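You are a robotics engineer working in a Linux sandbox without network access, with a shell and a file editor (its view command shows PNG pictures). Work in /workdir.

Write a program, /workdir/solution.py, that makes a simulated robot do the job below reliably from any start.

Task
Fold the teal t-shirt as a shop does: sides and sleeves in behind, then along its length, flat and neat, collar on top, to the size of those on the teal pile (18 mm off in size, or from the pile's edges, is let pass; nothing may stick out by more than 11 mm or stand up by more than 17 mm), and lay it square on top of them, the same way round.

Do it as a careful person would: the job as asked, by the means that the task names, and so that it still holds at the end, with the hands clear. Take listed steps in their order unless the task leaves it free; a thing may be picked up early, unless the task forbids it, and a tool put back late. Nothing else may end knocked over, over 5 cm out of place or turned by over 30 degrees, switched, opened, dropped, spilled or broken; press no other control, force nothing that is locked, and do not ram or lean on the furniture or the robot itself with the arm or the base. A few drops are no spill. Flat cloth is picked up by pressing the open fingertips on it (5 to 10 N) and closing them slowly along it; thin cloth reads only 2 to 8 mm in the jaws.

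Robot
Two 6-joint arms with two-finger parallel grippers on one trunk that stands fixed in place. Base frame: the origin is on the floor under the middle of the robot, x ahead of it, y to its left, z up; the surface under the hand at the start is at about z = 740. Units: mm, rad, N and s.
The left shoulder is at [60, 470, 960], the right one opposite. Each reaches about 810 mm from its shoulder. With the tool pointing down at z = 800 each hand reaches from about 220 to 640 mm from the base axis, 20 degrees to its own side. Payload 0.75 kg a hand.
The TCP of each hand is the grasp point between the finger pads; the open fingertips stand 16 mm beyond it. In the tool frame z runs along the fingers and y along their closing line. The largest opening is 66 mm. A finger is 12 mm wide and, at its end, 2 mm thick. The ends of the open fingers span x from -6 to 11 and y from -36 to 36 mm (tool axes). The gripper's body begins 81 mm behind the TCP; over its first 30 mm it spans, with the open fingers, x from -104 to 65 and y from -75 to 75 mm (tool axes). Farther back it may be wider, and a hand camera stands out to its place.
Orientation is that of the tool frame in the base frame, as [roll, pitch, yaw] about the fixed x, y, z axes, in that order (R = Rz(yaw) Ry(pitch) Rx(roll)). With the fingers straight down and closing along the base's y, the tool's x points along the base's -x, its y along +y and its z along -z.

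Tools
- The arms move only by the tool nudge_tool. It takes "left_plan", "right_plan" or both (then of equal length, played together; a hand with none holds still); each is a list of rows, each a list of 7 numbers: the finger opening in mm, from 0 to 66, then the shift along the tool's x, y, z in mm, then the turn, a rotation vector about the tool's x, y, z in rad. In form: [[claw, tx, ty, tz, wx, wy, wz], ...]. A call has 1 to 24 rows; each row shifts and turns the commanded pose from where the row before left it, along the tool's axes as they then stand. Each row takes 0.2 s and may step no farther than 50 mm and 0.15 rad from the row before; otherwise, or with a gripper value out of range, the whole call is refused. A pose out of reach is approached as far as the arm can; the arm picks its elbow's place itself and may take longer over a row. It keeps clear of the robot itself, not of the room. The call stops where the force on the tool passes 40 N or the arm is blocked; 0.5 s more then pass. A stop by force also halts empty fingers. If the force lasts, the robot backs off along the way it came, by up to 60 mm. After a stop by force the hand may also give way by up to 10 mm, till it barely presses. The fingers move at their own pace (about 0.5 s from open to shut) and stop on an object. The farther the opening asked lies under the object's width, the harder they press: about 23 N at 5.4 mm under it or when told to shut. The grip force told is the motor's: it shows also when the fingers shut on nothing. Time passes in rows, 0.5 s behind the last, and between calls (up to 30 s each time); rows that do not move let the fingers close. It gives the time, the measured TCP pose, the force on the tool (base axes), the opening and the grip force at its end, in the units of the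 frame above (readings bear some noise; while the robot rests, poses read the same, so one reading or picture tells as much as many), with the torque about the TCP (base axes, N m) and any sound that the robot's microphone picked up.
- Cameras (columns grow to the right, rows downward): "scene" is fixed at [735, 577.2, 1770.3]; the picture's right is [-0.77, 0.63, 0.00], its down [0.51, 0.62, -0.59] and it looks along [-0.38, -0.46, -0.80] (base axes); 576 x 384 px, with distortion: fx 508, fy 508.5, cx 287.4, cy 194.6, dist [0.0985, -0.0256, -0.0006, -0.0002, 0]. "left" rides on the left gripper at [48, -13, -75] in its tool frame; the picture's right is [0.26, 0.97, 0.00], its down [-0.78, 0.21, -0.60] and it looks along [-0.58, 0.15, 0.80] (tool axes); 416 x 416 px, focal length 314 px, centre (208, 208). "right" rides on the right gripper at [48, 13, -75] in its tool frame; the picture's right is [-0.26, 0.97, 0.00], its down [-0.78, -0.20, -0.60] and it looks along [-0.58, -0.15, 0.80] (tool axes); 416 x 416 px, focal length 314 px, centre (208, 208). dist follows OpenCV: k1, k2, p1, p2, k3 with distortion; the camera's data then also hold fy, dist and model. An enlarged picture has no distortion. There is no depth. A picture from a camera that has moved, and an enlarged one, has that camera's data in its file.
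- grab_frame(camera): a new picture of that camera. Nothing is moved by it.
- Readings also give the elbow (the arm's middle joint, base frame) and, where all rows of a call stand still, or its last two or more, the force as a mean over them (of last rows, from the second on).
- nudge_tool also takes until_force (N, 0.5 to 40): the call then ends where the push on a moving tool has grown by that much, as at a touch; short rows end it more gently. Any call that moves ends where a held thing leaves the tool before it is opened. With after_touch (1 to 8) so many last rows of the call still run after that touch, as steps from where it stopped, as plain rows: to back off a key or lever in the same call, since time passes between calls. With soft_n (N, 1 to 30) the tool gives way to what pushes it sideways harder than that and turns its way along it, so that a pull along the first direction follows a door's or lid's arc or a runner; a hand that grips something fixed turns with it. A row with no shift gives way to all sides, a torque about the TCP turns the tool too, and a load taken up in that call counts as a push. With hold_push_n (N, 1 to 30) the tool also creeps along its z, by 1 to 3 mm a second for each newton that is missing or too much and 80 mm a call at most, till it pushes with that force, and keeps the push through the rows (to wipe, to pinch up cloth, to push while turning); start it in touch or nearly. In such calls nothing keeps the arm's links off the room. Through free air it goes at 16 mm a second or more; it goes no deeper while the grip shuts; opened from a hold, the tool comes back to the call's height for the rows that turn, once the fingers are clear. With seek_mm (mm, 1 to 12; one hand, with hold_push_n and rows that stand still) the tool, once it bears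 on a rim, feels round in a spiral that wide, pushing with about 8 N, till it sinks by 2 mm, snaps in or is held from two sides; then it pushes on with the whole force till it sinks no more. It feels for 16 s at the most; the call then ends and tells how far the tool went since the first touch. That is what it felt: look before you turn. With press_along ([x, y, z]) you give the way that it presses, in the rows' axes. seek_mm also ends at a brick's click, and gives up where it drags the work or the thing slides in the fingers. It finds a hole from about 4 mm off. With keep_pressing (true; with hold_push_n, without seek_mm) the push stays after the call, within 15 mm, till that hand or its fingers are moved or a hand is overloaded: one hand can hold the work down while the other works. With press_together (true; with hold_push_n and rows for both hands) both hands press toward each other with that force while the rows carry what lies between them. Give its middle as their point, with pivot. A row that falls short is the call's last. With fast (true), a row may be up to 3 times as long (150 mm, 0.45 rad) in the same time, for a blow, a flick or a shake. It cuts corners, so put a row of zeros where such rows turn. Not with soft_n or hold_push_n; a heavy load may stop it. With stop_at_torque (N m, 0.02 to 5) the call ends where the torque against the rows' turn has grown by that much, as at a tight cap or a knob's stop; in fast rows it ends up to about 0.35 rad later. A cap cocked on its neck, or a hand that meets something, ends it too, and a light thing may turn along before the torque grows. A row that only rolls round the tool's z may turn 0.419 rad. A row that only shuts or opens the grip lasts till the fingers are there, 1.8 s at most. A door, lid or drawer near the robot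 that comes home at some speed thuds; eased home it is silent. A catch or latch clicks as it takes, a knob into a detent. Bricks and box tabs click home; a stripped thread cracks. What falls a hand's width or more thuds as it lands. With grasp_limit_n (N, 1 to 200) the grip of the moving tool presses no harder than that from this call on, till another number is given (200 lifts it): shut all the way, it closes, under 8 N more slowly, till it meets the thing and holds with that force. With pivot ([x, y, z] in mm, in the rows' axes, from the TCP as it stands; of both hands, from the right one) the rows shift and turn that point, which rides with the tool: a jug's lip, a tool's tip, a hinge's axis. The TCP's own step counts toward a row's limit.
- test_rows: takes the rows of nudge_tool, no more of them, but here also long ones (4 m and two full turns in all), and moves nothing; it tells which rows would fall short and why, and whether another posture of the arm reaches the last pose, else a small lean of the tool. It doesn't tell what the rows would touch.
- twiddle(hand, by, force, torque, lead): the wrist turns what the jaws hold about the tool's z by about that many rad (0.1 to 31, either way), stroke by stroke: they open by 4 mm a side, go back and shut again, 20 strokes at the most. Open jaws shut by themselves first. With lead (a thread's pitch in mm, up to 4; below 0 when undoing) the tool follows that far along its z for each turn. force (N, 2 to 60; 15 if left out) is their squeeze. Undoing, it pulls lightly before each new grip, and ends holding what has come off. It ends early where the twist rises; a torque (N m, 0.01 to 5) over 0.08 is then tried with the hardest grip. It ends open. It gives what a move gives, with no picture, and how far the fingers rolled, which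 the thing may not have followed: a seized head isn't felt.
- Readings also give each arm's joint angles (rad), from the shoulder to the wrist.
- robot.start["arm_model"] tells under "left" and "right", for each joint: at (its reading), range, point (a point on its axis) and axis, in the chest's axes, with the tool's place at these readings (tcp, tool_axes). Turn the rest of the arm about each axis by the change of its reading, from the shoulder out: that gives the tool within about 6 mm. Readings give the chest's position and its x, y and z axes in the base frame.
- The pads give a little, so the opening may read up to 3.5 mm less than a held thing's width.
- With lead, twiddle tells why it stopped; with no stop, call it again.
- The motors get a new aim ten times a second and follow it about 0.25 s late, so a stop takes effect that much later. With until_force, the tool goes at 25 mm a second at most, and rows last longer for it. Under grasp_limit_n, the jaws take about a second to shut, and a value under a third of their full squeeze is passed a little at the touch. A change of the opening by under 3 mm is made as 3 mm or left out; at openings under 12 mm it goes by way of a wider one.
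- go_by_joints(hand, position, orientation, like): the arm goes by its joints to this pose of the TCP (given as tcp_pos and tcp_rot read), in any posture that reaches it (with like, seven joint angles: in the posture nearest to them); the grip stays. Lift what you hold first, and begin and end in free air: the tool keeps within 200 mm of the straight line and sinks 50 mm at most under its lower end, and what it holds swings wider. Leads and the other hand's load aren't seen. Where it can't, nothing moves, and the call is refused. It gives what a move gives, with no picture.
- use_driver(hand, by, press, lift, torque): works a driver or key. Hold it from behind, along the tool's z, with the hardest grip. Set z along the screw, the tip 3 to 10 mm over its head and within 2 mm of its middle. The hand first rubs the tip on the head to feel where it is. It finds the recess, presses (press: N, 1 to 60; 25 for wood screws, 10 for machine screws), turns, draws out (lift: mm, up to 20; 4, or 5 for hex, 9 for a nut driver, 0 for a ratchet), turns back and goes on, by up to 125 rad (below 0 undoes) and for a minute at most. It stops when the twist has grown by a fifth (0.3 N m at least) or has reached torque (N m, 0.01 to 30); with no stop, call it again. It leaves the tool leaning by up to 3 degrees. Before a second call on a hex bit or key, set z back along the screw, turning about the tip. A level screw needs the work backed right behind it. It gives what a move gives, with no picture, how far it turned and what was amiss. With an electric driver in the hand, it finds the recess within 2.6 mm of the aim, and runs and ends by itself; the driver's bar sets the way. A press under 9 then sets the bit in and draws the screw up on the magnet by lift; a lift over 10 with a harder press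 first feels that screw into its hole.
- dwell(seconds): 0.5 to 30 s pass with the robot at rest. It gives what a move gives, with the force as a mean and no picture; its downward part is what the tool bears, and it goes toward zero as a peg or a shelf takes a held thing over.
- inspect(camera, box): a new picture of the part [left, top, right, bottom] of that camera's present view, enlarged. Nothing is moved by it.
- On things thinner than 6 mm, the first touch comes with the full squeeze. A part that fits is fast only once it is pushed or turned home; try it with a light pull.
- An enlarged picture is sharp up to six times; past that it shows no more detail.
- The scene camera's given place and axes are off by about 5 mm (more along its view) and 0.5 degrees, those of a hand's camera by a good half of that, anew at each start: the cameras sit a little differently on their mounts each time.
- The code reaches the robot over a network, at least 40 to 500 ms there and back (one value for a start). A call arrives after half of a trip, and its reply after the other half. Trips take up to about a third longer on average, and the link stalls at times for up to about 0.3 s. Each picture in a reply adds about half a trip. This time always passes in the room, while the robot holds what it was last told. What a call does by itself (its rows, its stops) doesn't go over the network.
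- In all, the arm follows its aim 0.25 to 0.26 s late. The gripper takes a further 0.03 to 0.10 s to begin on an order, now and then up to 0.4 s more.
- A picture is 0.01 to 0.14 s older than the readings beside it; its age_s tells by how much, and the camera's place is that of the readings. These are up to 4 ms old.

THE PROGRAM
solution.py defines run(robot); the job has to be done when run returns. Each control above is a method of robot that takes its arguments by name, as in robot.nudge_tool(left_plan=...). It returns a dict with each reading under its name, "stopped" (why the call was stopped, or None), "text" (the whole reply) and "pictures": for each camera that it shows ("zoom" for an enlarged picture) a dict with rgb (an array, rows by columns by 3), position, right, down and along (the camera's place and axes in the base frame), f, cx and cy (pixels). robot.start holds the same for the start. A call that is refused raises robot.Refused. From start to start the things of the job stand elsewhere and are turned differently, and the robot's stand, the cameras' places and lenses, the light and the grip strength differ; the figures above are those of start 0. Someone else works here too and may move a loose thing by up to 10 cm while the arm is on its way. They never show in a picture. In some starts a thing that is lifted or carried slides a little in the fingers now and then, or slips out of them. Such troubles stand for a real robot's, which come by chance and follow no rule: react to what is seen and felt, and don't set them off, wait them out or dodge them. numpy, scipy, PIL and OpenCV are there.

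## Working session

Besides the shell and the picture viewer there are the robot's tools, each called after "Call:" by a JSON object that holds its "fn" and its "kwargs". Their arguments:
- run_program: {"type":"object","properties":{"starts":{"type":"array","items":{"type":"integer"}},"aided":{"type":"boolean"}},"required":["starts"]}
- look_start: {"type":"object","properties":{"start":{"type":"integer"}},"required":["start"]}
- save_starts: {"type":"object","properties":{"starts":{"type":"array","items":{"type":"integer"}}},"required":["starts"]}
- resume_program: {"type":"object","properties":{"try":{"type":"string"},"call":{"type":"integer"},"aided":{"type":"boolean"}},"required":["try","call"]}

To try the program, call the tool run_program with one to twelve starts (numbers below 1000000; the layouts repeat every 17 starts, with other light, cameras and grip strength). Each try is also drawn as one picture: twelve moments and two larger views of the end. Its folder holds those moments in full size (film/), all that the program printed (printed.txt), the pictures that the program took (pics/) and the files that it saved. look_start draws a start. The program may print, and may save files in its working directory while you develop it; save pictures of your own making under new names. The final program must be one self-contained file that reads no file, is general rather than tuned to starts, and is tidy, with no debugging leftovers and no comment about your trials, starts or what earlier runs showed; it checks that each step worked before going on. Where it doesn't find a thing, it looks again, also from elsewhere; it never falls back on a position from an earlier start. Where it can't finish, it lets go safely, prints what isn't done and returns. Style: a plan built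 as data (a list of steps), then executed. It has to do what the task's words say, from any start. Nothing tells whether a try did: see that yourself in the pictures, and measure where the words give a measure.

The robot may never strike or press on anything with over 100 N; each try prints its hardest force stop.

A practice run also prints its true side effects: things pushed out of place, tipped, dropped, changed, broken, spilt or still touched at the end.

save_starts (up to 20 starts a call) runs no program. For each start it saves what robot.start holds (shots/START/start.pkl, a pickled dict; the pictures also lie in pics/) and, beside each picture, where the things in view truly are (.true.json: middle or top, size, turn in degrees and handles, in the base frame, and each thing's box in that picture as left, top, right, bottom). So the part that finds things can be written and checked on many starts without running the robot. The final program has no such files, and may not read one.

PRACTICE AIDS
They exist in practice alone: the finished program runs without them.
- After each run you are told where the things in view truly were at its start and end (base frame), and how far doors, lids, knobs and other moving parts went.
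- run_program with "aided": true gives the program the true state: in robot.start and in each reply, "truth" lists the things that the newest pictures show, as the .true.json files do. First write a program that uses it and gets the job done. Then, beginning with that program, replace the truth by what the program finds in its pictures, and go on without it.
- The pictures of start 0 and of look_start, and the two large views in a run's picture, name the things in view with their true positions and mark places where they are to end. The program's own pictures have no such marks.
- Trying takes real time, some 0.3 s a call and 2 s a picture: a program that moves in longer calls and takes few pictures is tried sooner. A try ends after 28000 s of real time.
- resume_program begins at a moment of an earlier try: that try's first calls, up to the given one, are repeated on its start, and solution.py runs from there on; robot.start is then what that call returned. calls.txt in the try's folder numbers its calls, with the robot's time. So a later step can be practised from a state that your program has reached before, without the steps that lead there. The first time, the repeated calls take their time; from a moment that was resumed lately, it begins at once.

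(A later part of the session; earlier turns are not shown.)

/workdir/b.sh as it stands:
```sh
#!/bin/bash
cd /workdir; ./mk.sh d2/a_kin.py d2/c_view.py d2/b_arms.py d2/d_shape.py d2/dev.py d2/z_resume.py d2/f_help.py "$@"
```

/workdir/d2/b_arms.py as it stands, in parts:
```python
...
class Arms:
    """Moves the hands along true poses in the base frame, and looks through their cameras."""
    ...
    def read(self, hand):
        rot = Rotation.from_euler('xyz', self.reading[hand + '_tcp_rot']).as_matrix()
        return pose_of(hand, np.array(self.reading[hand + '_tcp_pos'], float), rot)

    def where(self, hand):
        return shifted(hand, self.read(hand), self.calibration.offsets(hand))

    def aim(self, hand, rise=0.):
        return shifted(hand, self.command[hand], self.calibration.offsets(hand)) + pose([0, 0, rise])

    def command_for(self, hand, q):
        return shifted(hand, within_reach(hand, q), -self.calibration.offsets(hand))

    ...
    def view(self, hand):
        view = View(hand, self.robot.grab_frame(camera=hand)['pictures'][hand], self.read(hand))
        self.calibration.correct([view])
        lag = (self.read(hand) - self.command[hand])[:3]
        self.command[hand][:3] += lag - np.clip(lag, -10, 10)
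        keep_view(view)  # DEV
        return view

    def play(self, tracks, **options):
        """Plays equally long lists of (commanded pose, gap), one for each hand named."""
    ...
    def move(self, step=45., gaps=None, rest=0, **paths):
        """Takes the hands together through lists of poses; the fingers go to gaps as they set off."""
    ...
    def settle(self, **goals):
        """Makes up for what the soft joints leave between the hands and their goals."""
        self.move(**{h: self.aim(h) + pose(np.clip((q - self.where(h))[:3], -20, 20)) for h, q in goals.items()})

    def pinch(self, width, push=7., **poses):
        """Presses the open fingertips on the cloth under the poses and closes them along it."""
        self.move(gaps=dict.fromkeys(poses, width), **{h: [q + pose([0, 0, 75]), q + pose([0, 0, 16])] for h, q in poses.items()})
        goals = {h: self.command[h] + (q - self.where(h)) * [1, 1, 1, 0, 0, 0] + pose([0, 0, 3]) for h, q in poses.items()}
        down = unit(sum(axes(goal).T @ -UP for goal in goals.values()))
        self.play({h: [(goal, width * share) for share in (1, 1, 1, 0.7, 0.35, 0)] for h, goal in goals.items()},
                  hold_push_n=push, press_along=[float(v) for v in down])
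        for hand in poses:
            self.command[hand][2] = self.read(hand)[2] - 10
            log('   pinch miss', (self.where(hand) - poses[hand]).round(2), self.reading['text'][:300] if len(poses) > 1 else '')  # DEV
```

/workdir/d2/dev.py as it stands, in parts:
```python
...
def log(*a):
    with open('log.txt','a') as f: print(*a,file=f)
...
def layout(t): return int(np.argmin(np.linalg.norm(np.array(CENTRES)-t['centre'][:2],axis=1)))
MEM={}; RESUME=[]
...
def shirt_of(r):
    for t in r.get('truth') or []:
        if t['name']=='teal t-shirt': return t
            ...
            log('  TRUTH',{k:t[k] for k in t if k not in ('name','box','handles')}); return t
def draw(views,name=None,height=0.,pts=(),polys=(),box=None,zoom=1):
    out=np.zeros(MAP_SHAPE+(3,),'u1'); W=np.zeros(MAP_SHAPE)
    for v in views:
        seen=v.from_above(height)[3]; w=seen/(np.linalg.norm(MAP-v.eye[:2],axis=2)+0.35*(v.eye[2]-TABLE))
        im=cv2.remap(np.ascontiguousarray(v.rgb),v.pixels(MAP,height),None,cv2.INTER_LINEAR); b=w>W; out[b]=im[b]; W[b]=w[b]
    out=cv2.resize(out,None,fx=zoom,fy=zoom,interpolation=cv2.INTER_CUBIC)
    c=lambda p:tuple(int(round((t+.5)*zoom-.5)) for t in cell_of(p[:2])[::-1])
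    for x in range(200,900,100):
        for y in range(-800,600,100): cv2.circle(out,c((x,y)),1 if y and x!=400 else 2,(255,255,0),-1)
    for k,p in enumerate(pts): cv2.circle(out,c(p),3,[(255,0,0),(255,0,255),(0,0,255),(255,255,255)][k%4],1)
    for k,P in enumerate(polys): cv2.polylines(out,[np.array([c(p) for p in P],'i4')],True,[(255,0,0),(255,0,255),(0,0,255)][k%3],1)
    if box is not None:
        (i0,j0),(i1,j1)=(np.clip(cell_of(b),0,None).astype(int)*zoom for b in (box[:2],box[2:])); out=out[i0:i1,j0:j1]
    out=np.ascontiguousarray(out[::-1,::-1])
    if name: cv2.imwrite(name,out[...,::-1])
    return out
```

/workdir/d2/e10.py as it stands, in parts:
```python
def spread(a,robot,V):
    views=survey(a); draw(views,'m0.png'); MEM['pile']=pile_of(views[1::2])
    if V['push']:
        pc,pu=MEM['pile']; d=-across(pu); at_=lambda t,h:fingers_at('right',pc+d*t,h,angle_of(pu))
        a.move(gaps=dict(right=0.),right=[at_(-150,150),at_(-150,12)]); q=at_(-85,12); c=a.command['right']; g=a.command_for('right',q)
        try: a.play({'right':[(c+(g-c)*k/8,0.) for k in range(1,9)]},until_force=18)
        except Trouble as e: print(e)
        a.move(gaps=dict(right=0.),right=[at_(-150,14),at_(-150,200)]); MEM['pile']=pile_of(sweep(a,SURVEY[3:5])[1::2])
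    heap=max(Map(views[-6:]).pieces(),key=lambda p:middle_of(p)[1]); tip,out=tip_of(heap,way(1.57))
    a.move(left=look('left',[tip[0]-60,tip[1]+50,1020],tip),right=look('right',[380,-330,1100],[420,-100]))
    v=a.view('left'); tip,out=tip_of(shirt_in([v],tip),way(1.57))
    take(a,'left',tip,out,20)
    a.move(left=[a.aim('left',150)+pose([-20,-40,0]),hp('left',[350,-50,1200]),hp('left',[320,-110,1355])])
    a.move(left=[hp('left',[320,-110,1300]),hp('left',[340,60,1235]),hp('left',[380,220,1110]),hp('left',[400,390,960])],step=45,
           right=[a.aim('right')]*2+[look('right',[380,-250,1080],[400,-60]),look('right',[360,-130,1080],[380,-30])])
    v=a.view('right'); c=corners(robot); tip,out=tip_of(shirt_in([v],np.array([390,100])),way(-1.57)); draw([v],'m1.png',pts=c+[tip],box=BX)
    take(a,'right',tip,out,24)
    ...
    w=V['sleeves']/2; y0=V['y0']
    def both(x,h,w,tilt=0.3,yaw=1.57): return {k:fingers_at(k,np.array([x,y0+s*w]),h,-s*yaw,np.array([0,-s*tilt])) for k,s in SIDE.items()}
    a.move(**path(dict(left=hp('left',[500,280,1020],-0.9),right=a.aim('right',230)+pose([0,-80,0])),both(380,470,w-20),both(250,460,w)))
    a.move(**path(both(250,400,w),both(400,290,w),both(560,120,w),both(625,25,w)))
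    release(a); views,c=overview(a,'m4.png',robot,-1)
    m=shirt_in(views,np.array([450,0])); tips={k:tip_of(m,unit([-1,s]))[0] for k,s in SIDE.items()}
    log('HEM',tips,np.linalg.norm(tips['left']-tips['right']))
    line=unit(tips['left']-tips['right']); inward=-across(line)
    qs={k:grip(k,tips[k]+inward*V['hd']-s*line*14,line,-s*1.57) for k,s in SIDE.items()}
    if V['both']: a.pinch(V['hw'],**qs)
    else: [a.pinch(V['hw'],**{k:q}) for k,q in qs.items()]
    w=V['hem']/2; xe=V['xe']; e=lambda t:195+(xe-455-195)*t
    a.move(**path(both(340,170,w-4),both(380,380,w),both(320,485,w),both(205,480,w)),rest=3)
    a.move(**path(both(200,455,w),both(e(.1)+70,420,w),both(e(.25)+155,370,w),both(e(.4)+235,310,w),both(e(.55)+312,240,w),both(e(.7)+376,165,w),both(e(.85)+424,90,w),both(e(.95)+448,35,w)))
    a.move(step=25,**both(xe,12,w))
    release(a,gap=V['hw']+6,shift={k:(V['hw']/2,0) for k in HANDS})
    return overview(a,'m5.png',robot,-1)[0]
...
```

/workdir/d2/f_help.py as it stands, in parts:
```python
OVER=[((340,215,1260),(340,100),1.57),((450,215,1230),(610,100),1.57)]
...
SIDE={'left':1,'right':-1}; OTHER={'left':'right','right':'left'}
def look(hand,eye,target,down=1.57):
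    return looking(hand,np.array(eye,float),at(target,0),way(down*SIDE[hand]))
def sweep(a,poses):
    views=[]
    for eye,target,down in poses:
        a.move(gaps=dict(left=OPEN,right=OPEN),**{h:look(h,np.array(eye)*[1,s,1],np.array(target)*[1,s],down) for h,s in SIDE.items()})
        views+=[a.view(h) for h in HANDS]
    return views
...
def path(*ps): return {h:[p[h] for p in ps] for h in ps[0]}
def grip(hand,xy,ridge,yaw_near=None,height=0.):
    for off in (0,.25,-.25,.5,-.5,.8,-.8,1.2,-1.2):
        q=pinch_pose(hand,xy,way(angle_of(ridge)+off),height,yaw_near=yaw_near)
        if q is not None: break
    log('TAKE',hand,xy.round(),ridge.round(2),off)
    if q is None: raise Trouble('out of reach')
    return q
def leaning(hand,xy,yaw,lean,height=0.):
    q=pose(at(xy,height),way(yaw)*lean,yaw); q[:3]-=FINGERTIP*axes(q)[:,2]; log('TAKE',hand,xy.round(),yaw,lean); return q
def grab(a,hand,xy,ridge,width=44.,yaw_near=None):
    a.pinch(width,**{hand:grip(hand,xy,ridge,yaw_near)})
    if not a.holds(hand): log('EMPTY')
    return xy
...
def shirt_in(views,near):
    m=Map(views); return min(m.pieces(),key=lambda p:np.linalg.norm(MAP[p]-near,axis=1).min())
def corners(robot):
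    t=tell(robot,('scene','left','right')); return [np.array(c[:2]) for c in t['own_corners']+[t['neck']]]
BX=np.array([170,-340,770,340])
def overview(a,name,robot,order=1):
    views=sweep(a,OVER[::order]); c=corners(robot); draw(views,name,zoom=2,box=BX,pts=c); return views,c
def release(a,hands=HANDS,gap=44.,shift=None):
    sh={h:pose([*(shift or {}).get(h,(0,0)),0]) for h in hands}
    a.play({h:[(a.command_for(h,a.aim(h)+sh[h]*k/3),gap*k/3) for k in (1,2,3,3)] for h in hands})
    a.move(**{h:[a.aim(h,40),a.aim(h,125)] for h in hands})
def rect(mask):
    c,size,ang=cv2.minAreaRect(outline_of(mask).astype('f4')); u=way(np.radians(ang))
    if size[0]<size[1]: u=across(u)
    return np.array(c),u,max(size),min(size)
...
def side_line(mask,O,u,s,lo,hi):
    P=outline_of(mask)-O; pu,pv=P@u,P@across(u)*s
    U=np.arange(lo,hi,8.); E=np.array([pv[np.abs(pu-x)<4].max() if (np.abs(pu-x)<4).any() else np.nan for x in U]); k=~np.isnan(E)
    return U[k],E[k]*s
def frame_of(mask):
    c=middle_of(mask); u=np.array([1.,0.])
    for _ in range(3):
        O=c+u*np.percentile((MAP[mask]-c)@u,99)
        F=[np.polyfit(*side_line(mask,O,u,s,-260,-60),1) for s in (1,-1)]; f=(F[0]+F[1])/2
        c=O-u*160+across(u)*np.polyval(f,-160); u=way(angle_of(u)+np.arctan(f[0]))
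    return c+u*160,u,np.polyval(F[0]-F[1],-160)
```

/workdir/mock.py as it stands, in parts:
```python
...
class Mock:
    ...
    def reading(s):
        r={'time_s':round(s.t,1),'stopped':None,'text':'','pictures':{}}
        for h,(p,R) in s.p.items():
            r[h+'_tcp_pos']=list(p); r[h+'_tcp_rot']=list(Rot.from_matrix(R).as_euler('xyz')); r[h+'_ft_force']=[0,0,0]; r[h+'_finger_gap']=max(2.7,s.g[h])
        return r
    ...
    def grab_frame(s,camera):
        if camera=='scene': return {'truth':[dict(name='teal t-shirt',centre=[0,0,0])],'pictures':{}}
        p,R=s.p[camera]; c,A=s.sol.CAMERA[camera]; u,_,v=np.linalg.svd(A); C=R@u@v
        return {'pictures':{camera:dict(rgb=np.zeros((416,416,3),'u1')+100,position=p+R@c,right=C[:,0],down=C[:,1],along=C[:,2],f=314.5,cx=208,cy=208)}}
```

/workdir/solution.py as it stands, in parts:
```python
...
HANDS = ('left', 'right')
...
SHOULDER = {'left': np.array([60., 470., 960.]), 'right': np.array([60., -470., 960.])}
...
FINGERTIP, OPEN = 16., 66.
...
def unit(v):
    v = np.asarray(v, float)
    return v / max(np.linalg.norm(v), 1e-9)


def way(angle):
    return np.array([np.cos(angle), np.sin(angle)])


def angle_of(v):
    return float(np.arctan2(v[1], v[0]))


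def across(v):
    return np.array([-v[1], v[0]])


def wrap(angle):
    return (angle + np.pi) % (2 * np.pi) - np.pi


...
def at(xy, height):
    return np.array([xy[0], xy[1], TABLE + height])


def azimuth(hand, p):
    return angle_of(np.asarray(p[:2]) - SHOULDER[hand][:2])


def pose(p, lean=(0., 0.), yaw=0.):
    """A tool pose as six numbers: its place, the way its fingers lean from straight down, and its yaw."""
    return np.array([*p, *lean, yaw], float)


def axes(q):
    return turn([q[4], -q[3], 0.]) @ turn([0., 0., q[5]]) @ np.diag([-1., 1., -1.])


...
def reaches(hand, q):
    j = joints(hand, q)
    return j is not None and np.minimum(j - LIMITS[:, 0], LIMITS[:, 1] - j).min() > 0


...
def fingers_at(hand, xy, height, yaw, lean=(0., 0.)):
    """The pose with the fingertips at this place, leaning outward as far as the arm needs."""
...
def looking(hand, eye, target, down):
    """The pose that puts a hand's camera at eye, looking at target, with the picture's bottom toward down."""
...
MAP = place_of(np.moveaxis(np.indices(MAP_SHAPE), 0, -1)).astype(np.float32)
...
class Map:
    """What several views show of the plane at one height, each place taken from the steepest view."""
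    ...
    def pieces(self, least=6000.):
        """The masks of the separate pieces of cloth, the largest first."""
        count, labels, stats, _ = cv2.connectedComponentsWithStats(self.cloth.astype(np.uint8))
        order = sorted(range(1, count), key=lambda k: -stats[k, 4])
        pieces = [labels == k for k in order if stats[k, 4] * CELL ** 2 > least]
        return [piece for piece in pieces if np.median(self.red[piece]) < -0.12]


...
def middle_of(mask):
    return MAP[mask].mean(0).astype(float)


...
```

View /tmp/a.png

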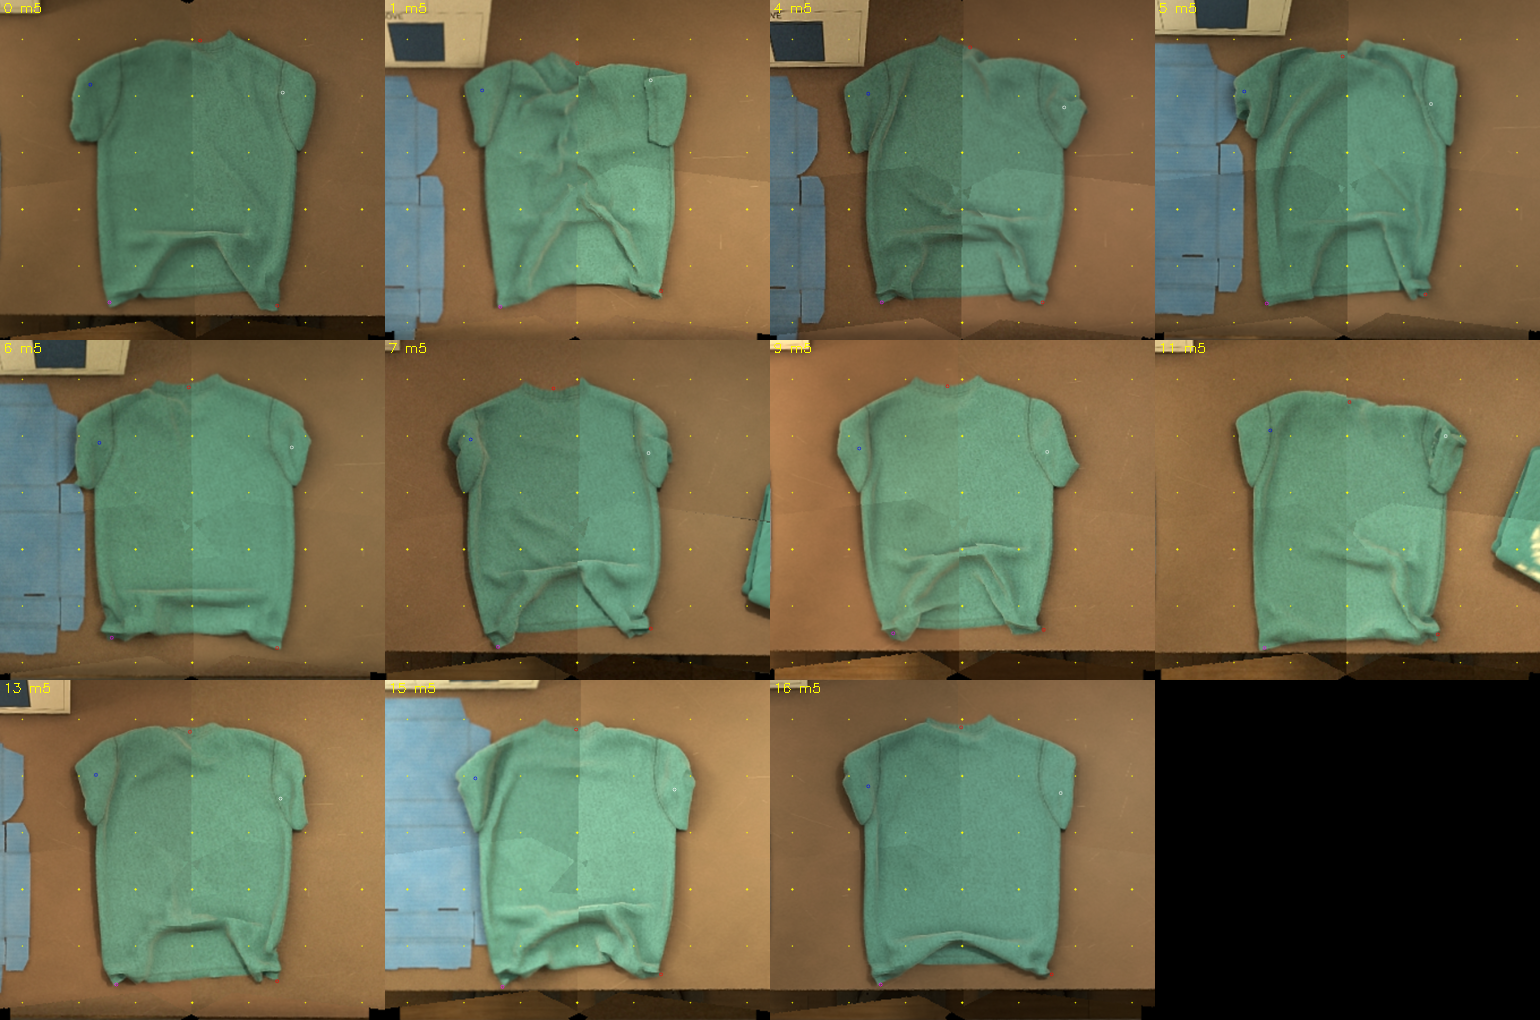

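```bash
cd /workdir; python3 - <<'E'
s=open('d2/b_arms.py').read()
old=s[s.index("        self.play({h: [(goal, width * share)"):s.index("        for hand in poses:\n            self.command[hand][2]")]
new='''        try:
            self.play({h: [(goal, width * share) for share in (1, 1, 1, 0.7, 0.35, 0)] for h, goal in goals.items()},
                      hold_push_n=push, press_along=[float(v) for v in down])
        except Trouble:
            log('   RECLOSE')  # DEV
            self.play({h: [(self.command[h] - pose([0, 0, 10]), 0.)] * 3 for h in goals})
'''
s=s.replace(old,new).replace(", self.reading['text'][:300] if len(poses) > 1 else '')",")")
open('d2/b_arms.py','w').write(s)
s=open('d2/dev.py').read()
s=s.replace("def draw(views","""def slabs(robot,cams=('right',)):
    for c in cams:
        for t in robot.grab_frame(camera=c).get('truth') or []:
            if t['name']=='folded teal t-shirt': log('  SLAB',{k:t[k] for k in t if k not in ('name','box','handles')})
def draw(views""")
open('d2/dev.py','w').write(s)
s=open('d2/f_help.py').read()
s=s.replace("""def sweep(a,poses):""","def sweep(a,poses,dy=0):").replace("look(h,np.array(eye)*[1,s,1],np.array(target)*[1,s],down)","look(h,np.array(eye)*[1,s,1]+[0,dy,0],np.array(target)*[1,s]+[0,dy],down)")
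s=s.replace("""def overview(a,name,robot,order=1):
    views=sweep(a,OVER[::order]); c=corners(robot); draw(views,name,zoom=2,box=BX,pts=c)""","""def overview(a,name,robot,order=1,dy=0):
    views=sweep(a,OVER[::order],dy); c=corners(robot); draw(views,name,zoom=2,box=BX+[0,dy,0,dy],pts=c)""")
s=s[:s.index('def frame_of')]+'''def frame_of(mask):
    c=middle_of(mask); u=np.array([1.,0.])
    for _ in range(3):
        O=c+u*np.percentile((MAP[mask]-c)@u,1)
        F=[np.polyfit(*side_line(mask,O,u,s,70,270),1) for s in (1,-1)]; f=(F[0]+F[1])/2
        c=O+u*170+across(u)*np.polyval(f,170); u=way(angle_of(u)+np.arctan(f[0]))
    return c-u*170,u,np.polyval(F[0]-F[1],170)
def ends_on(mask,p,d):
    P=MAP[mask]-p; t=(P@d)[np.abs(P@across(d))<6]; return p+d*np.percentile(t,0.3),p+d*np.percentile(t,99.7)
def above(hand,xy,z=1270.):
    d=way(azimuth(hand,xy)); return looking(hand,np.array([*xy,z]),at(xy+d*165,0),-d)
'''
open('d2/f_help.py','w').write(s)
E
cat > d2/g_pile.py <<'E'
HALF=np.array([120.,107.]); GYRE=88.
def spin(v,a): return np.stack([v[...,0]*np.cos(a)-v[...,1]*np.sin(a),v[...,0]*np.sin(a)+v[...,1]*np.cos(a)],-1)
def slid(state,heading,bend,travel):
    """The pile's place and angle after it went that far along an arc."""
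    w=bend*travel; chord=travel*np.sinc(w/2/np.pi); d=state[2]+heading+w/2
    return np.stack([state[0]+chord*np.cos(d),state[1]+chord*np.sin(d),state[2]+w],-1)
def pusher(state,face,spot,back,height,lean):
    n=way(state[2]+face*np.pi/2); xy=state[:2]-n*(HALF[face%2]+8+back)+across(n)*spot
    az=azimuth('right',xy); yaw=angle_of(n); yaw=yaw if abs(wrap(yaw-az))<2.3 else yaw+np.pi
    return xy,height,az+wrap(yaw-az),n*lean
def best_push(state,goal,weights,lean):
    skew,share,travel=np.meshgrid(np.linspace(-.5,.5,21),np.linspace(-1,1,31),np.arange(6.,480,4),indexing='ij'); options=[]
    for face in range(4):
        spot=share*(HALF[1-face%2]-48); bend=(-HALF[face%2]*np.sin(skew)-spot*np.cos(skew))/GYRE**2
        end=slid(state,face*np.pi/2+skew,bend,travel); off=end-goal; off[...,:2]=spin(off[...,:2],-goal[2])
        cost=np.linalg.norm(off*weights,axis=-1)+6*np.abs(skew); k=np.unravel_index(cost.argmin(),cost.shape)
        states=slid(state,face*np.pi/2+skew[k],bend[k],np.linspace(0,travel[k],2+int(travel[k]/25)))
        if all(np.linalg.norm(pusher(s,face,spot[k],30,0,0)[0]-SHOULDER['right'][:2])<640 for s in states[[0,-1]]): options.append((cost[k],face,spot[k],states))
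    return min(options,key=lambda o:o[0])
def see_pile(a,robot,near,height=36.,name=None):
    a.move(gaps=dict(right=OPEN),right=above('right',near[:2])); v=a.view('right'); slabs(robot)
    m=Map([v],height); p=min(m.pieces(20000),key=lambda p:np.linalg.norm(middle_of(p)-near[:2])); c,u,l,w=rect(p)
    ang=near[2]+(angle_of(u)-near[2]+np.pi/4)%(np.pi/2)-np.pi/4; log('PILE',c.round(),round(ang,3),l,w)
    if name: draw([v],name,height,zoom=2,box=np.array([*(near[:2]-200),*(near[:2]+200)]))
    return np.array([*c,ang]),max(l,w)
def slide(a,robot,state,goal,weights,lean,height,tag,tries=4):
    for n in range(tries):
        off=state-goal; off[:2]=spin(off[:2],-goal[2]); err=np.linalg.norm(off*weights); cost,face,spot,states=best_push(state,goal,weights,lean)
        log('PUSH',state.round(2),goal.round(2),round(err),'->',round(cost),face,spot,states[-1].round(2))
        if err<12 or cost>err-5: break
        q=lambda s,back,h:fingers_at('right',*pusher(s,face,spot,back,h,lean))
        first=q(state,28,11); a.move(right=[q(state,40,170),q(state,28,22)]); a.settle(right=first)
        qs=np.array([q(s,0,11) for s in states]); qs[:,5]=first[5]+wrap(qs[:,5]-first[5]); qs[:,2]+=a.aim('right')[2]-first[2]
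        a.move(step=26,right=qs); a.settle(right=qs[-1]-pose([0,0,qs[-1][2]-first[2]]))
        n_=way(states[-1][2]+face*np.pi/2); a.move(right=[a.aim('right',4)-pose([*n_*30,0]),a.aim('right',130)-pose([*n_*40,0])])
        state,size=see_pile(a,robot,states[-1],height,f'{tag}{n}.png')
        if size>275: log('MERGED'); state=states[-1]; break
    return state
E
python3 - <<'E'
s=open('/workdir/d2/e10.py').read()
head=s[:s.index("    if V['push']:")]+s[s.index("    heap=max(Map"):s.index("    qs={k:grip(k,tips[k]")]
new='''    spots={k:tips[k]+inward*V['hd']-s*line*14 for k,s in SIDE.items()}
    a.pinch(V['hw'],**{k:grip(k,spots[k],line,-s*1.57) for k,s in SIDE.items()})
    w=np.linalg.norm(spots['left']-spots['right'])/2+2; y0=0
    a.move(**path(both(340,170,w-4),both(480,380,w),both(620,485,w),both(725,475,w)),rest=2)
    y0=4; ps=[both(665,425,w),both(570,360,w),both(470,280,w)]; y0=10; ps+=[both(370,175,w),both(295,80,w)]; y0=14
    a.move(**path(*ps,both(265,30,w)))
    a.move(step=25,**both(254,V['hemlow'],w,0.15))
    release(a,gap=V['hw']+14,shift={k:(-V['hw']/2,0) for k in HANDS})
    return overview(a,'m5.png',robot)[0]
class Pair:
    def __init__(s,a):
        s.q={h:a.where(h) for h in HANDS}; p={h:(q[:3]+FINGERTIP*axes(q)[:,2])[:2] for h,q in s.q.items()}
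        s.c=(p['left']+p['right'])/2; s.D=np.linalg.norm(p['left']-p['right']); s.h=np.pi/2+wrap(angle_of(p['left']-p['right'])-np.pi/2); log('PAIR',s.c,s.D,s.h)
    def __call__(s,c,heading,height,lean=0.,along=(0.,0.),extra=3.,keep=0.):
        d=way(heading); n=-across(d)
        return {h:fingers_at(h,np.asarray(c,float)+d*sg*(s.D+extra)/2,height,s.q[h][5]+heading-s.h,n*lean-d*sg*al+keep*s.q[h][3:5]) for (h,sg),al in zip(SIDE.items(),along)}
def let_go(a,out,gap,wipe):
    k=[(0.4,0.1),(0.8,0.35),(1,0.7),(1,1)]
    a.play({h:[(a.command_for(h,a.aim(h)+pose([*out*wipe*t,0])),gap*g) for g,t in k] for h in HANDS})
    a.move(**{h:[a.aim(h,40),a.aim(h,130)] for h in HANDS})
def sides(a,robot,V,views):
    m=shirt_in(views,np.array([450,0])); O,u,W0=frame_of(m); W=V['W']; w=V['sw']; log('FRAME',O,u,W0)
    p,q=ends_on(m,O-across(u)*W/2,u); log('LINE',p,q)
    a.move(right=look('right',[480,-330,1100],[600,-100]))
    grab(a,'left',p+u*V['end'],u,w,0.); grab(a,'right',q-u*(V['end']+3),u,w,0.)
    P=Pair(a); X=V['X']+w/2; Y=V['Y']; H=np.pi/2
    a.move(**path(P(P.c+[3,10],P.h,70,keep=1),P(P.c+[5,45],P.h-0.3,180,keep=0.5),P((490,0),H+0.77,300),P((600,Y-25),H+0.25,385),P((X+375,Y),H,372)),rest=3)
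    lean,wipe=V['rel'][0]
    a.move(step=38,**path(*[P((X+dx,Y),H,h,lean) for dx,h in ((330,315),(255,240),(195,165),(160,125),(95,70),(50,35))]))
    a.move(step=25,**path(P((X+14,Y),H,15,lean),P((X,Y),H,V['low'],lean))); a.settle(**P((X,Y),H,V['low'],lean))
    let_go(a,np.array([-1.,0]),w+4,wipe)
    views,c=overview(a,'f0.png',robot,1,Y); m=shirt_in(views,np.array([450,Y]))
    O=np.array([X,Y]); u=np.array([0.,1.]); f=np.polyfit(*side_line(m,O,u,1,-170,170),1); O=O+across(u)*f[1]; u=way(angle_of(u)+np.arctan(f[0])); n=-across(u)
    p,q=ends_on(m,O+n*W,u); log('LINE',O,u,p,q,np.median(side_line(m,O,u,-1,20,170)[1]))
    a.pinch(w,left=grip('left',q-u*V['end'],u,-1.57),right=grip('right',p+u*(V['end']+3),u,1.57))
    P=Pair(a); lean,wipe=V['rel'][1]; H=P.h; at_=lambda dx,h,l=0.:P(P.c+n*(dx-w/2+3),H,h,l)
    a.move(step=35,**path(at_(-10,45),at_(-50,105),at_(-105,148),at_(-145,158)),rest=2)
    a.move(step=28,**path(*[at_(dx,h,-lean) for dx,h in ((-140,125),(-95,72),(-50,36),(-14,16),(0,V['low']))])); a.settle(**at_(0,V['low'],-lean))
    let_go(a,n,w+4,wipe)
    return overview(a,'f1.png',robot,-1,Y)[0]
def length(a,robot,V,views):
    Y=V['Y']; m=shirt_in(views,np.array([400,Y])); O=middle_of(m); u=np.array([0.,1.])
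    for _ in range(2):
        F=[np.polyfit(*side_line(m,O,u,s,-170,170),1) for s in (1,-1)]; f=(F[0]+F[1])/2; O=O+across(u)*f[1]; u=way(angle_of(u)+np.arctan(f[0]))
    lo,hi=np.percentile((MAP[m]-O)@u,[0.15,99.5]); n=-across(u); log('STRIP',O,u,F,lo,hi)
    near,far=ends_on(m,O+u*(lo+V['chest']),n); w=V['lw']; top=0.; state=np.array([450.,0.,0.])
    pc,pu=MEM['pile']; home,_=see_pile(a,robot,np.array([*pc,angle_of(pu)]),name='p0.png'); MEM['home']=home; goal=np.array([V['px'],Y+V['py'],0.35])
    fetch=lambda:slide(a,robot,home,goal,np.array([0.5,1,70]),0.2,36.,'pf')
    if V['pile']: state=fetch(); top=41.
    a.move(right=look('right',[330,-250,1100],[400,-100]))
    grab(a,'left',far-n*V['inset'],n,w,-3.14)
    p=near+n*V['inset']; yaw=angle_of(n)
    for off,lean in ((0,.45),(.15,.45),(.3,.45),(.4,.5),(.5,.55),(.7,.6)):
        q=leaning('right',p,yaw+off,lean)
        if reaches('right',q+pose([0,0,30])): break
    a.pinch(w,right=q); P=Pair(a); pu=way(state[2]); H=np.pi/2+state[2]; al=(0.3,0.4); end=state[:2]-pu*(V['chest']/2-w/2)
    a.move(step=35,**path(P(P.c-u*V['peel']*0.2,P.h,60,keep=1),P(P.c-u*V['peel']*0.7,P.h,170,keep=1),P(P.c-u*V['peel'],P.h+0.2,262,keep=0.5,along=(0.1,0.2))))
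    a.move(step=35,**path(P((P.c-u*V['peel']+end+pu*250)/2,(P.h+0.2+H)/2,top+265,along=al),P(end+pu*255,H,top+250,along=al)),rest=3)
    lean,wipe=V['rel'][2]
    a.move(step=30,**path(*[P(end+pu*dx,H,top+h,lean,al) for dx,h in ((215,205),(150,140),(80,72),(35,36),(8,20),(0,V['plow']))])); a.settle(**P(end,H,top+V['plow'],lean,al))
    let_go(a,-pu,w+4,wipe)
    a.move(left=looking('left',np.array([*(state[:2]+[-60,330]),900.]),at(state[:2],110),way(1.75)),right=above('right',state[:2])); v=a.view('right'); c=corners(robot)
    draw([v],'g0.png',top+16,zoom=3,box=np.array([*(state[:2]-190),*(state[:2]+190)]),pts=c,polys=[[state[:2]+spin(np.array(k)*[122,107.5],state[2]) for k in ((1,1),(1,-1),(-1,-1),(-1,1))]])
    cv2.imwrite('h0.png',a.view('left').rgb[...,::-1]); a.move(left=look('left',[350,330,1150],[400,0]))
    if V['pile']:
        slide(a,robot,state,home,np.array([1,1,120]),0.45,50.,'pr'); corners(robot)
def run(robot):
    a=Arms(robot); t=shirt_of(robot.start); L=layout(t); MEM['L']=L
    order=[0,1,3,4,5,6,7,9,11,13,15,16]; n=order.index(L); R=[(0.35,14),(0.,36),(0.35,36),(0.,0)]
    V=dict(y0={7:15,11:25,5:-25,6:-25,15:-40}.get(L,0),sleeves=450,hw=32.,hd=17,hemlow=(6,-3)[n%2],W=216,sw=(30.,38.)[n//6],end=(11,18)[n//3%2],X=295,Y=(85,105)[n//2%2] if n%2 else 50,low=(9,14)[n//4%2],
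           rel=(R[n%4],R[(n+n//4+1)%4],R[n//2%3]),chest=240,lw=(34.,46.)[n//2%2],inset=(16,28)[n%3==0],peel=(150,0)[n%3==1],pile=n%2==1,px=425,py=-390,plow=(15,22)[n//6])
    log('layout',L,V)
    try: length(a,robot,V,sides(a,robot,V,spread(a,robot,V)))
    except Trouble as e: print('trouble',e)
'''
open('/workdir/d2/e11.py','w').write(head+new)
E
./b.sh d2/g_pile.py d2/e11.py; cd /tmp/m; cat > t.py <<'E'
import sys; sys.path.insert(0,'/workdir')
import solution as S, mock, os, numpy as np
X,Y=S.MAP[...,0],S.MAP[...,1]
HOME={0:(518,-534,-.14),1:(455,-520,.55),3:(415,-638,-.42),4:(391,-682,.52),5:(423,-674,-.23),6:(375,-698,.3),7:(401,-412,-.25),9:(509,-528,-.1),11:(449,-387,-.42),13:(455,-571,-.35),15:(532,-600,.5),16:(495,-508,.54)}
tip0=S.tip_of
for st in map(int,sys.argv[1].split(',')):
    if os.path.exists('log.txt'): os.remove('log.txt')
    flat=(X>236)&(X<706-abs(Y-12)*0.25)&(abs(Y-12)<169)
    tips=[((534,273),(0.2,1)),((534,273),(0.2,1)),((370,-30),(-.3,-1)),((370,10),(-1,-.2)),((300,169),(0,0)),((300,-169),(0,0))]
    S.tip_of=lambda m,t:(lambda x:(np.array(x[0],float),S.unit(x[1])))(tips.pop(0)) if tips else tip0(m,t)
    cur=[flat]
    def draw(v,name=None,*a,box=None,**k):
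        if name in('f0.png','f1.png'):
            y=(box[1]+box[3])/2; cur[0]=(X>295)&(X<(571 if name=='f0.png' else 510))&(Y<y+222)&(Y>y-250+abs(X-402)*0.25)
    S.draw=draw; S.Map.pieces=lambda s,*a:cur; h=HOME[st]; S.pile_of=lambda v:(np.array(h[:2],float),S.way(h[2]))
    def see(a,robot,near,*k,**kw): a.move(gaps=dict(right=66.),right=S.above('right',near[:2])); return near,240
    S.see_pile=see
    S.corners=lambda r:[np.array(p,float) for p in ((235,-150),(235,150),(565,250),(565,-250),(670,0))]
    m=mock.Mock(st,S,None); print(st); S.run(m); print(m.t); os.system('grep PUSH log.txt')
E
python3 t.py 0,1,3,4,5,6,7,9,11,13,15,16 2>&1 | cut -c1-170 | awk '/UNREACH|JUMP/{c++; if(c%3!=1) next} {print}' | head -120
```

```text
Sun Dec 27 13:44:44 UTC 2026
0
  UNREACH t 143.5 right [ 314.65 -159.17  768.34    0.4     0.06   -1.32] [ 1.04  0.45  2.12 -0.81  0.43  3.08]
  JUMP t 213.9 right [375.23 -85.56 787.33   0.42   0.5    1.57] [ 0.89  0.52  1.91 -0.11  0.18 -0.58] [ 0.89  0.52  2.   -2.7   0.04  2.01]
  UNREACH t 213.9 right [370.93 -85.42 779.94   0.64   0.79   1.57] [ 0.89  0.63  2.17 -3.13  0.67  2.45]
  UNREACH t 213.9 right [366.64 -85.28 772.55   0.86   1.08   1.57] [ 0.9   0.86  2.18 -3.14  1.28  2.47]
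  UNREACH t 213.9 right [362.35 -85.14 765.17   1.08   1.37   1.57] [ 0.91  1.14  2.02 -3.14  1.76  2.47]
  UNREACH t 219.4 right [358.05 -85.01 757.78   1.3    1.66   1.57] [ 0.92  1.39  1.72 -3.13  2.07  2.48]
  UNREACH t 219.4 right [353.76 -84.87 750.39   1.52   1.95   1.57] [ 0.92  1.61  1.32 -3.13  2.26  2.48]
  UNREACH t 219.4 right [342.95 -84.83 740.47   1.64   2.16   1.57] [ 0.94  1.79  0.96 -3.13  2.32  2.48]
  UNREACH t 222.6 right [338.05 -84.83 740.47   1.64   2.16   1.57] [ 0.95  1.79  0.98 -3.12  2.33  2.48]
  UNREACH t 224.1 right [328.95 -84.83 780.47   1.64   2.16   1.57] [ 0.97  1.62  1.22 -3.11  2.41  2.47]
  UNREACH t 224.1 right [328.95 -84.83 870.47   1.64   2.16   1.57] [ 0.97  1.32  1.55 -3.11  2.44  2.47]
  UNREACH t 225.6 right [342.16 -74.58 900.02   1.54   2.02   1.24] [ 0.96  1.16  1.73 -3.11  2.29  2.81]
  UNREACH t 225.6 right [355.37 -64.33 929.58   1.45   1.89   0.9 ] [ 0.95  0.99  1.88 -3.11  2.11 -3.13]
  UNREACH t 225.6 right [368.58 -54.08 959.13   1.35   1.75   0.56] [ 0.94  0.81  1.99 -3.12  1.88 -2.8 ]
  UNREACH t 225.6 right [381.79 -43.84 988.68   1.25   1.62   0.23] [ 0.93  0.63  2.06 -3.13  1.59 -2.47]
  UNREACH t 225.6 right [ 395.    -33.59 1018.24    1.15    1.49   -0.11] [ 0.92  0.46  2.06 -3.13  1.27 -2.13]
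  UNREACH t 225.6 right [ 408.21  -23.34 1047.79    1.06    1.35   -0.44] [ 0.91  0.32  2.01 -3.14  0.91 -1.79]
  UNREACH t 225.6 right [ 421.42  -13.1  1077.35    0.96    1.22   -0.78] [ 0.9   0.23  1.89  3.14  0.53 -1.46]
  UNREACH t 225.6 right [ 434.64   -2.85 1106.9     0.86    1.08   -1.11] [ 0.89  0.2   1.7   3.11  0.15 -1.1 ]
235.50000000000003
1
  UNREACH t 233.2 left [ 537.38  -78.84 1039.42    0.8    -1.32   -1.73] [-0.79  0.74  1.15 -2.46  0.37 -3.07]
  UNREACH t 233.2 left [ 544.5  -155.18 1021.17    1.33   -1.93   -1.35] None
  UNREACH t 238.7 left [ 545.51 -166.08 1018.56    1.4    -2.02   -1.29] None
  UNREACH t 240.0 left [ 536.77 -167.72 1012.79    1.31   -1.81   -1.29] None
  UNREACH t 240.0 left [ 523.67 -170.18 1004.13    1.17   -1.49   -1.29] [-0.96  1.29  0.43  3.03  0.48 -2.63]
  UNREACH t 240.0 right [ 358.02 -426.12  813.28    0.32    0.5     1.85] [-0.21  0.16  2.51  1.21  0.59 -3.13]
  JUMP t 250.5 left [ 311.08 -190.92  922.74    0.57   -1.15   -0.56]PUSH [ 455.   -520.      0.55] [ 425.   -305.      0.35] 214 -> 8 1 43.2 [ 430.24 -304.08    0.28]
PUSH [ 430.24 -304.08    0.28] [ 425.   -305.      0.35] 6 -> 2 2 -59.0 [ 424.37 -305.31    0.33]
PUSH [ 430.24 -304.08    0.28] [ 455.   -520.      0.55] 220 -> 6 3 23.999999999999993 [ 452.1  -520.44    0.52]
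PUSH [ 452.1  -520.44    0.52] [ 455.   -520.      0.55] 4 -> 3 0 -35.4 [ 457.26 -517.37    0.55]
PUSH [ 391.   -682.      0.52] [ 425.   -285.      0.35] 371 -> 7 1 62.400000000000006 [ 418.4  -285.47    0.34]
PUSH [ 418.4  -285.47    0.34] [ 425.   -285.      0.35] 4 -> 2 0 -7.866666666666665 [ 424.04 -283.44    0.35]
PUSH [ 418.4  -285.47    0.34] [ 391.   -682.      0.52] 398 -> 21 3 52.800000000000004 [ 405.93 -678.23    0.59]
PUSH [ 405.93 -678.23    0.59] [ 391.   -682.      0.52] 18 -> 4 2 59.0 [ 393.08 -683.78    0.52]
PUSH [ 393.08 -683.78    0.52] [ 391.   -682.      0.52] 3 -> 4 1 0.0 [ 390.09 -678.58    0.52]
 [-1.26  0.8   1.25  2.39  0.22 -2.91] [-1.24  0.79  1.29  2.64  0.26  3.04]
  UNREACH t 250.5 left [ 326.04 -165.2   916.53    0.52   -1.33   -0.15] [-1.17  0.79  1.45 -3.08  0.52  2.05]
276.2
3
  JUMP t 149.1 right [ 278.22 -157.55  936.37    0.49    0.41   -1.32] [ 1.12 -0.13  2.4  -1.1   0.32 -2.88] [ 1.08 -0.13  2.3  -0.57  0.43  2.86]
231.8
4
  JUMP t 248.5 left [ 290.43 -193.86  925.43    0.31   -1.15   -0.55] [-1.22  0.77  1.23 -1.77  0.08  1.13] [-1.21  0.76  1.28 -2.3   0.12  1.59]
  UNREACH t 276.4 right [ 460.96 -681.84 1136.81    0.91   -0.61   -3.26] [-0.42 -0.26  1.95 -0.41  0.39  3.13]
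290.0
5
  UNREACH t 142.6 right [ 314.61 -152.24  769.57    0.41    0.07   -1.32] [ 1.05  0.46  2.1  -0.83  0.43  3.1 ]
  UNREACH t 214.2 right [375.23 -97.55 787.33   0.42   0.5    1.57] [ 0.87  0.51  2.04 -3.05  0.05  2.35]
  UNREACH t 214.2 right [370.92 -97.41 779.94   0.65   0.78   1.57] [0.87 0.62 2.21 3.13 0.7  2.45]
  UNREACH t 214.2 right [366.62 -97.26 772.55   0.87   1.07   1.57] [0.88 0.86 2.21 3.13 1.31 2.46]
  UNREACH t 214.2 right [362.31 -97.11 765.16   1.09   1.36   1.57] [0.89 1.14 2.05 3.14 1.79 2.46]
  UNREACH t 219.7 right [358.01 -96.97 757.78   1.32   1.64   1.57] [ 0.9   1.39  1.75 -3.14  2.11  2.47]
  UNREACH t 219.7 right [353.7  -96.82 750.39   1.54   1.93   1.57] [ 0.91  1.61  1.36 -3.13  2.29  2.46]
  UNREACH t 219.7 right [342.89 -96.77 740.46   1.67   2.14   1.57] [ 0.93  1.78  1.01 -3.13  2.36  2.47]
  UNREACH t 222.9 right [330.29 -96.77 740.46   1.67   2.14   1.57] [ 0.95  1.76  1.06 -3.11  2.39  2.46]
  UNREACH t 224.4 right [306.89 -96.77 780.46   1.67   2.14   1.57] [ 1.    1.6   1.32 -3.08  2.49  2.44]
  UNREACH t 224.4 right [306.89 -96.77 870.46   1.67   2.14   1.57] [ 1.    1.3   1.64 -3.07  2.51  2.45]
  UNREACH t 225.9 right [322.17 -85.4  900.02   1.57   2.     1.24] [ 0.99  1.15  1.81 -3.07  2.36  2.79]
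  UNREACH t 225.9 right [337.45 -74.04 929.57   1.47   1.87   0.9 ] [ 0.98  0.98  1.95 -3.08  2.17  3.13]
  UNREACH t 225.9 right [352.72 -62.67 959.13   1.37   1.74   0.56] [ 0.97  0.8   2.05 -3.09  1.92 -2.82]
  UNREACH t 225.9 right [368.   -51.3  988.68   1.27   1.61   0.23] [ 0.95  0.61  2.11 -3.1   1.63 -2.49]
  UNREACH t 225.9 right [ 383.28  -39.94 1018.24    1.17    1.48   -0.11] [ 0.94  0.44  2.11 -3.1   1.29 -2.16]
  UNREACH t 225.9 right [ 398.56  -28.57 1047.79    1.07    1.34   -0.44] [ 0.93  0.3   2.05 -3.11  0.92 -1.83]
  UNREACH t 225.9 right [ 413.84  -17.2  1077.35    0.97    1.21   -0.78] [ 0.91  0.21  1.92 -3.11  0.54 -1.5 ]
  UNREACH t 225.9 right [ 429.12   -5.83 1106.9     0.87    1.08   -1.11] [ 0.9   0.19  1.72 -3.08  0.15 -1.2 ]
235.80000000000004
6
  UNREACH t 206.5 right [ 462.6  -368.69 1058.66    0.77    0.38    2.94] [ 0.13 -0.27  2.09  0.5   0.54 -3.14]
  UNREACH t 234.3 left [ 541.83 -100.33 1040.75    0.82   -1.33   -1.76] [-0.82  0.82  1.01 -2.44  0.32 -3.08]
  UNREACH t 234.3 left [ 553.17 -146.99 1021.3     1.37   -1.91   -1.3 ] None
  UNREACH t 234.3 left [ 554.8  -153.65 1018.52    1.45   -1.99   -1.23] None
  UNREACH t 239.8 left [ 546.17 -155.8  1012.78    1.36   -1.78   -1.23] None
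  UNREACH t 239.8 left [ 533.24 -159.01 1004.17    1.21   -1.45   -1.23] [-0.94  1.25  0.51  3.02  0.52 -2.66]
  JUMP t 239.8 left [ 342.38 -225.4   821.85    0.73   -0.91   -1.23] [-1.28  1.21  0.66  0.97  0.45 -0.76] [-1.28  1.19  0.78  1.49  0.35 -1.31]
  UNREACH t 239.8 left [ 337.17 -228.2   812.64    0.86   -1.27   -1.23] [-1.27  1.3   0.84  2.59  0.59 -2.43]
  UNREACH t 245.3 left [ 331.97 -230.99  803.43    0.99   -1.62   -1.23] None
  UNREACH t 245.3 left [ 326.76 -233.78  794.22    1.11   -1.97   -1.23] None
  UNREACH t 245.3 left [ 315.8  -238.23  783.11    1.17   -2.22   -1.23] None
  UNREACH t 248.7 left [ 303.92 -242.43  783.11    1.17   -2.22   -1.23] None
Traceback (most recent call last):
  File "/tmp/m/t.py", line 19, in <module>
    m=mock.Mock(st,S,None); print(st); S.run(m); print(m.t); os.system('grep PUSH log.txt')
                                       ~~~~~^^^
  File "/workdir/solution.py", line 725, in run
    try: length(a,robot,V,sides(a,robot,V,spread(a,robot,V)))
         ~~~~~~^^^^^^^^^^^^^^^^^^^^^^^^^^^^^^^^^^^^^^^^^^^^^^
  File "/workdir/solution.py", line 713, in length
    let_go(a,-pu,w+4,wipe)
    ~~~~~~^^^^^^^^^^^^^^^^
  File "/workdir/solution.py", line 671, in let_go
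    a.play({h:[(a.command_for(h,a.aim(h)+pose([*out*wipe*t,0])),gap*g) for g,t in k] for h in HANDS})
    ~~~~~~^^^^^^^^^^^^^^^^^^^^^^^^^^^^^^^^^^^^^^^^^^^^^^^^^^^^^^^^^^^^^^^^^^^^^^^^^^^^^^^^^^^^^^^^^^^
  File "/workdir/solution.py", line 405, in play
    self.reading = self.robot.nudge_tool(**plans, **options)
                   ~~~~~~~~~~~~~~~~~~~~~^^^^^^^^^^^^^^^^^^^^
  File "/workdir/mock.py", line 25, in nudge_tool
    assert np.linalg.norm(r[1:4])<=50 and np.linalg.norm(r[4:])<=0.15 and 0<=r[0]<=66,r
           ^^^^^^^^^^^^^^^^^^^^^^^^^^^^^^^^^^^^^^^^^^^^^^^^^^^^^^^^^^^^^^^^^^^^^^^^^^
AssertionError: [30.400000000000002, -0.6153077086048124, 8.461605754970641, -3.003768378416519, 0.1897292142179123, 0.035321245167438405, -0.0451960957298483]
```

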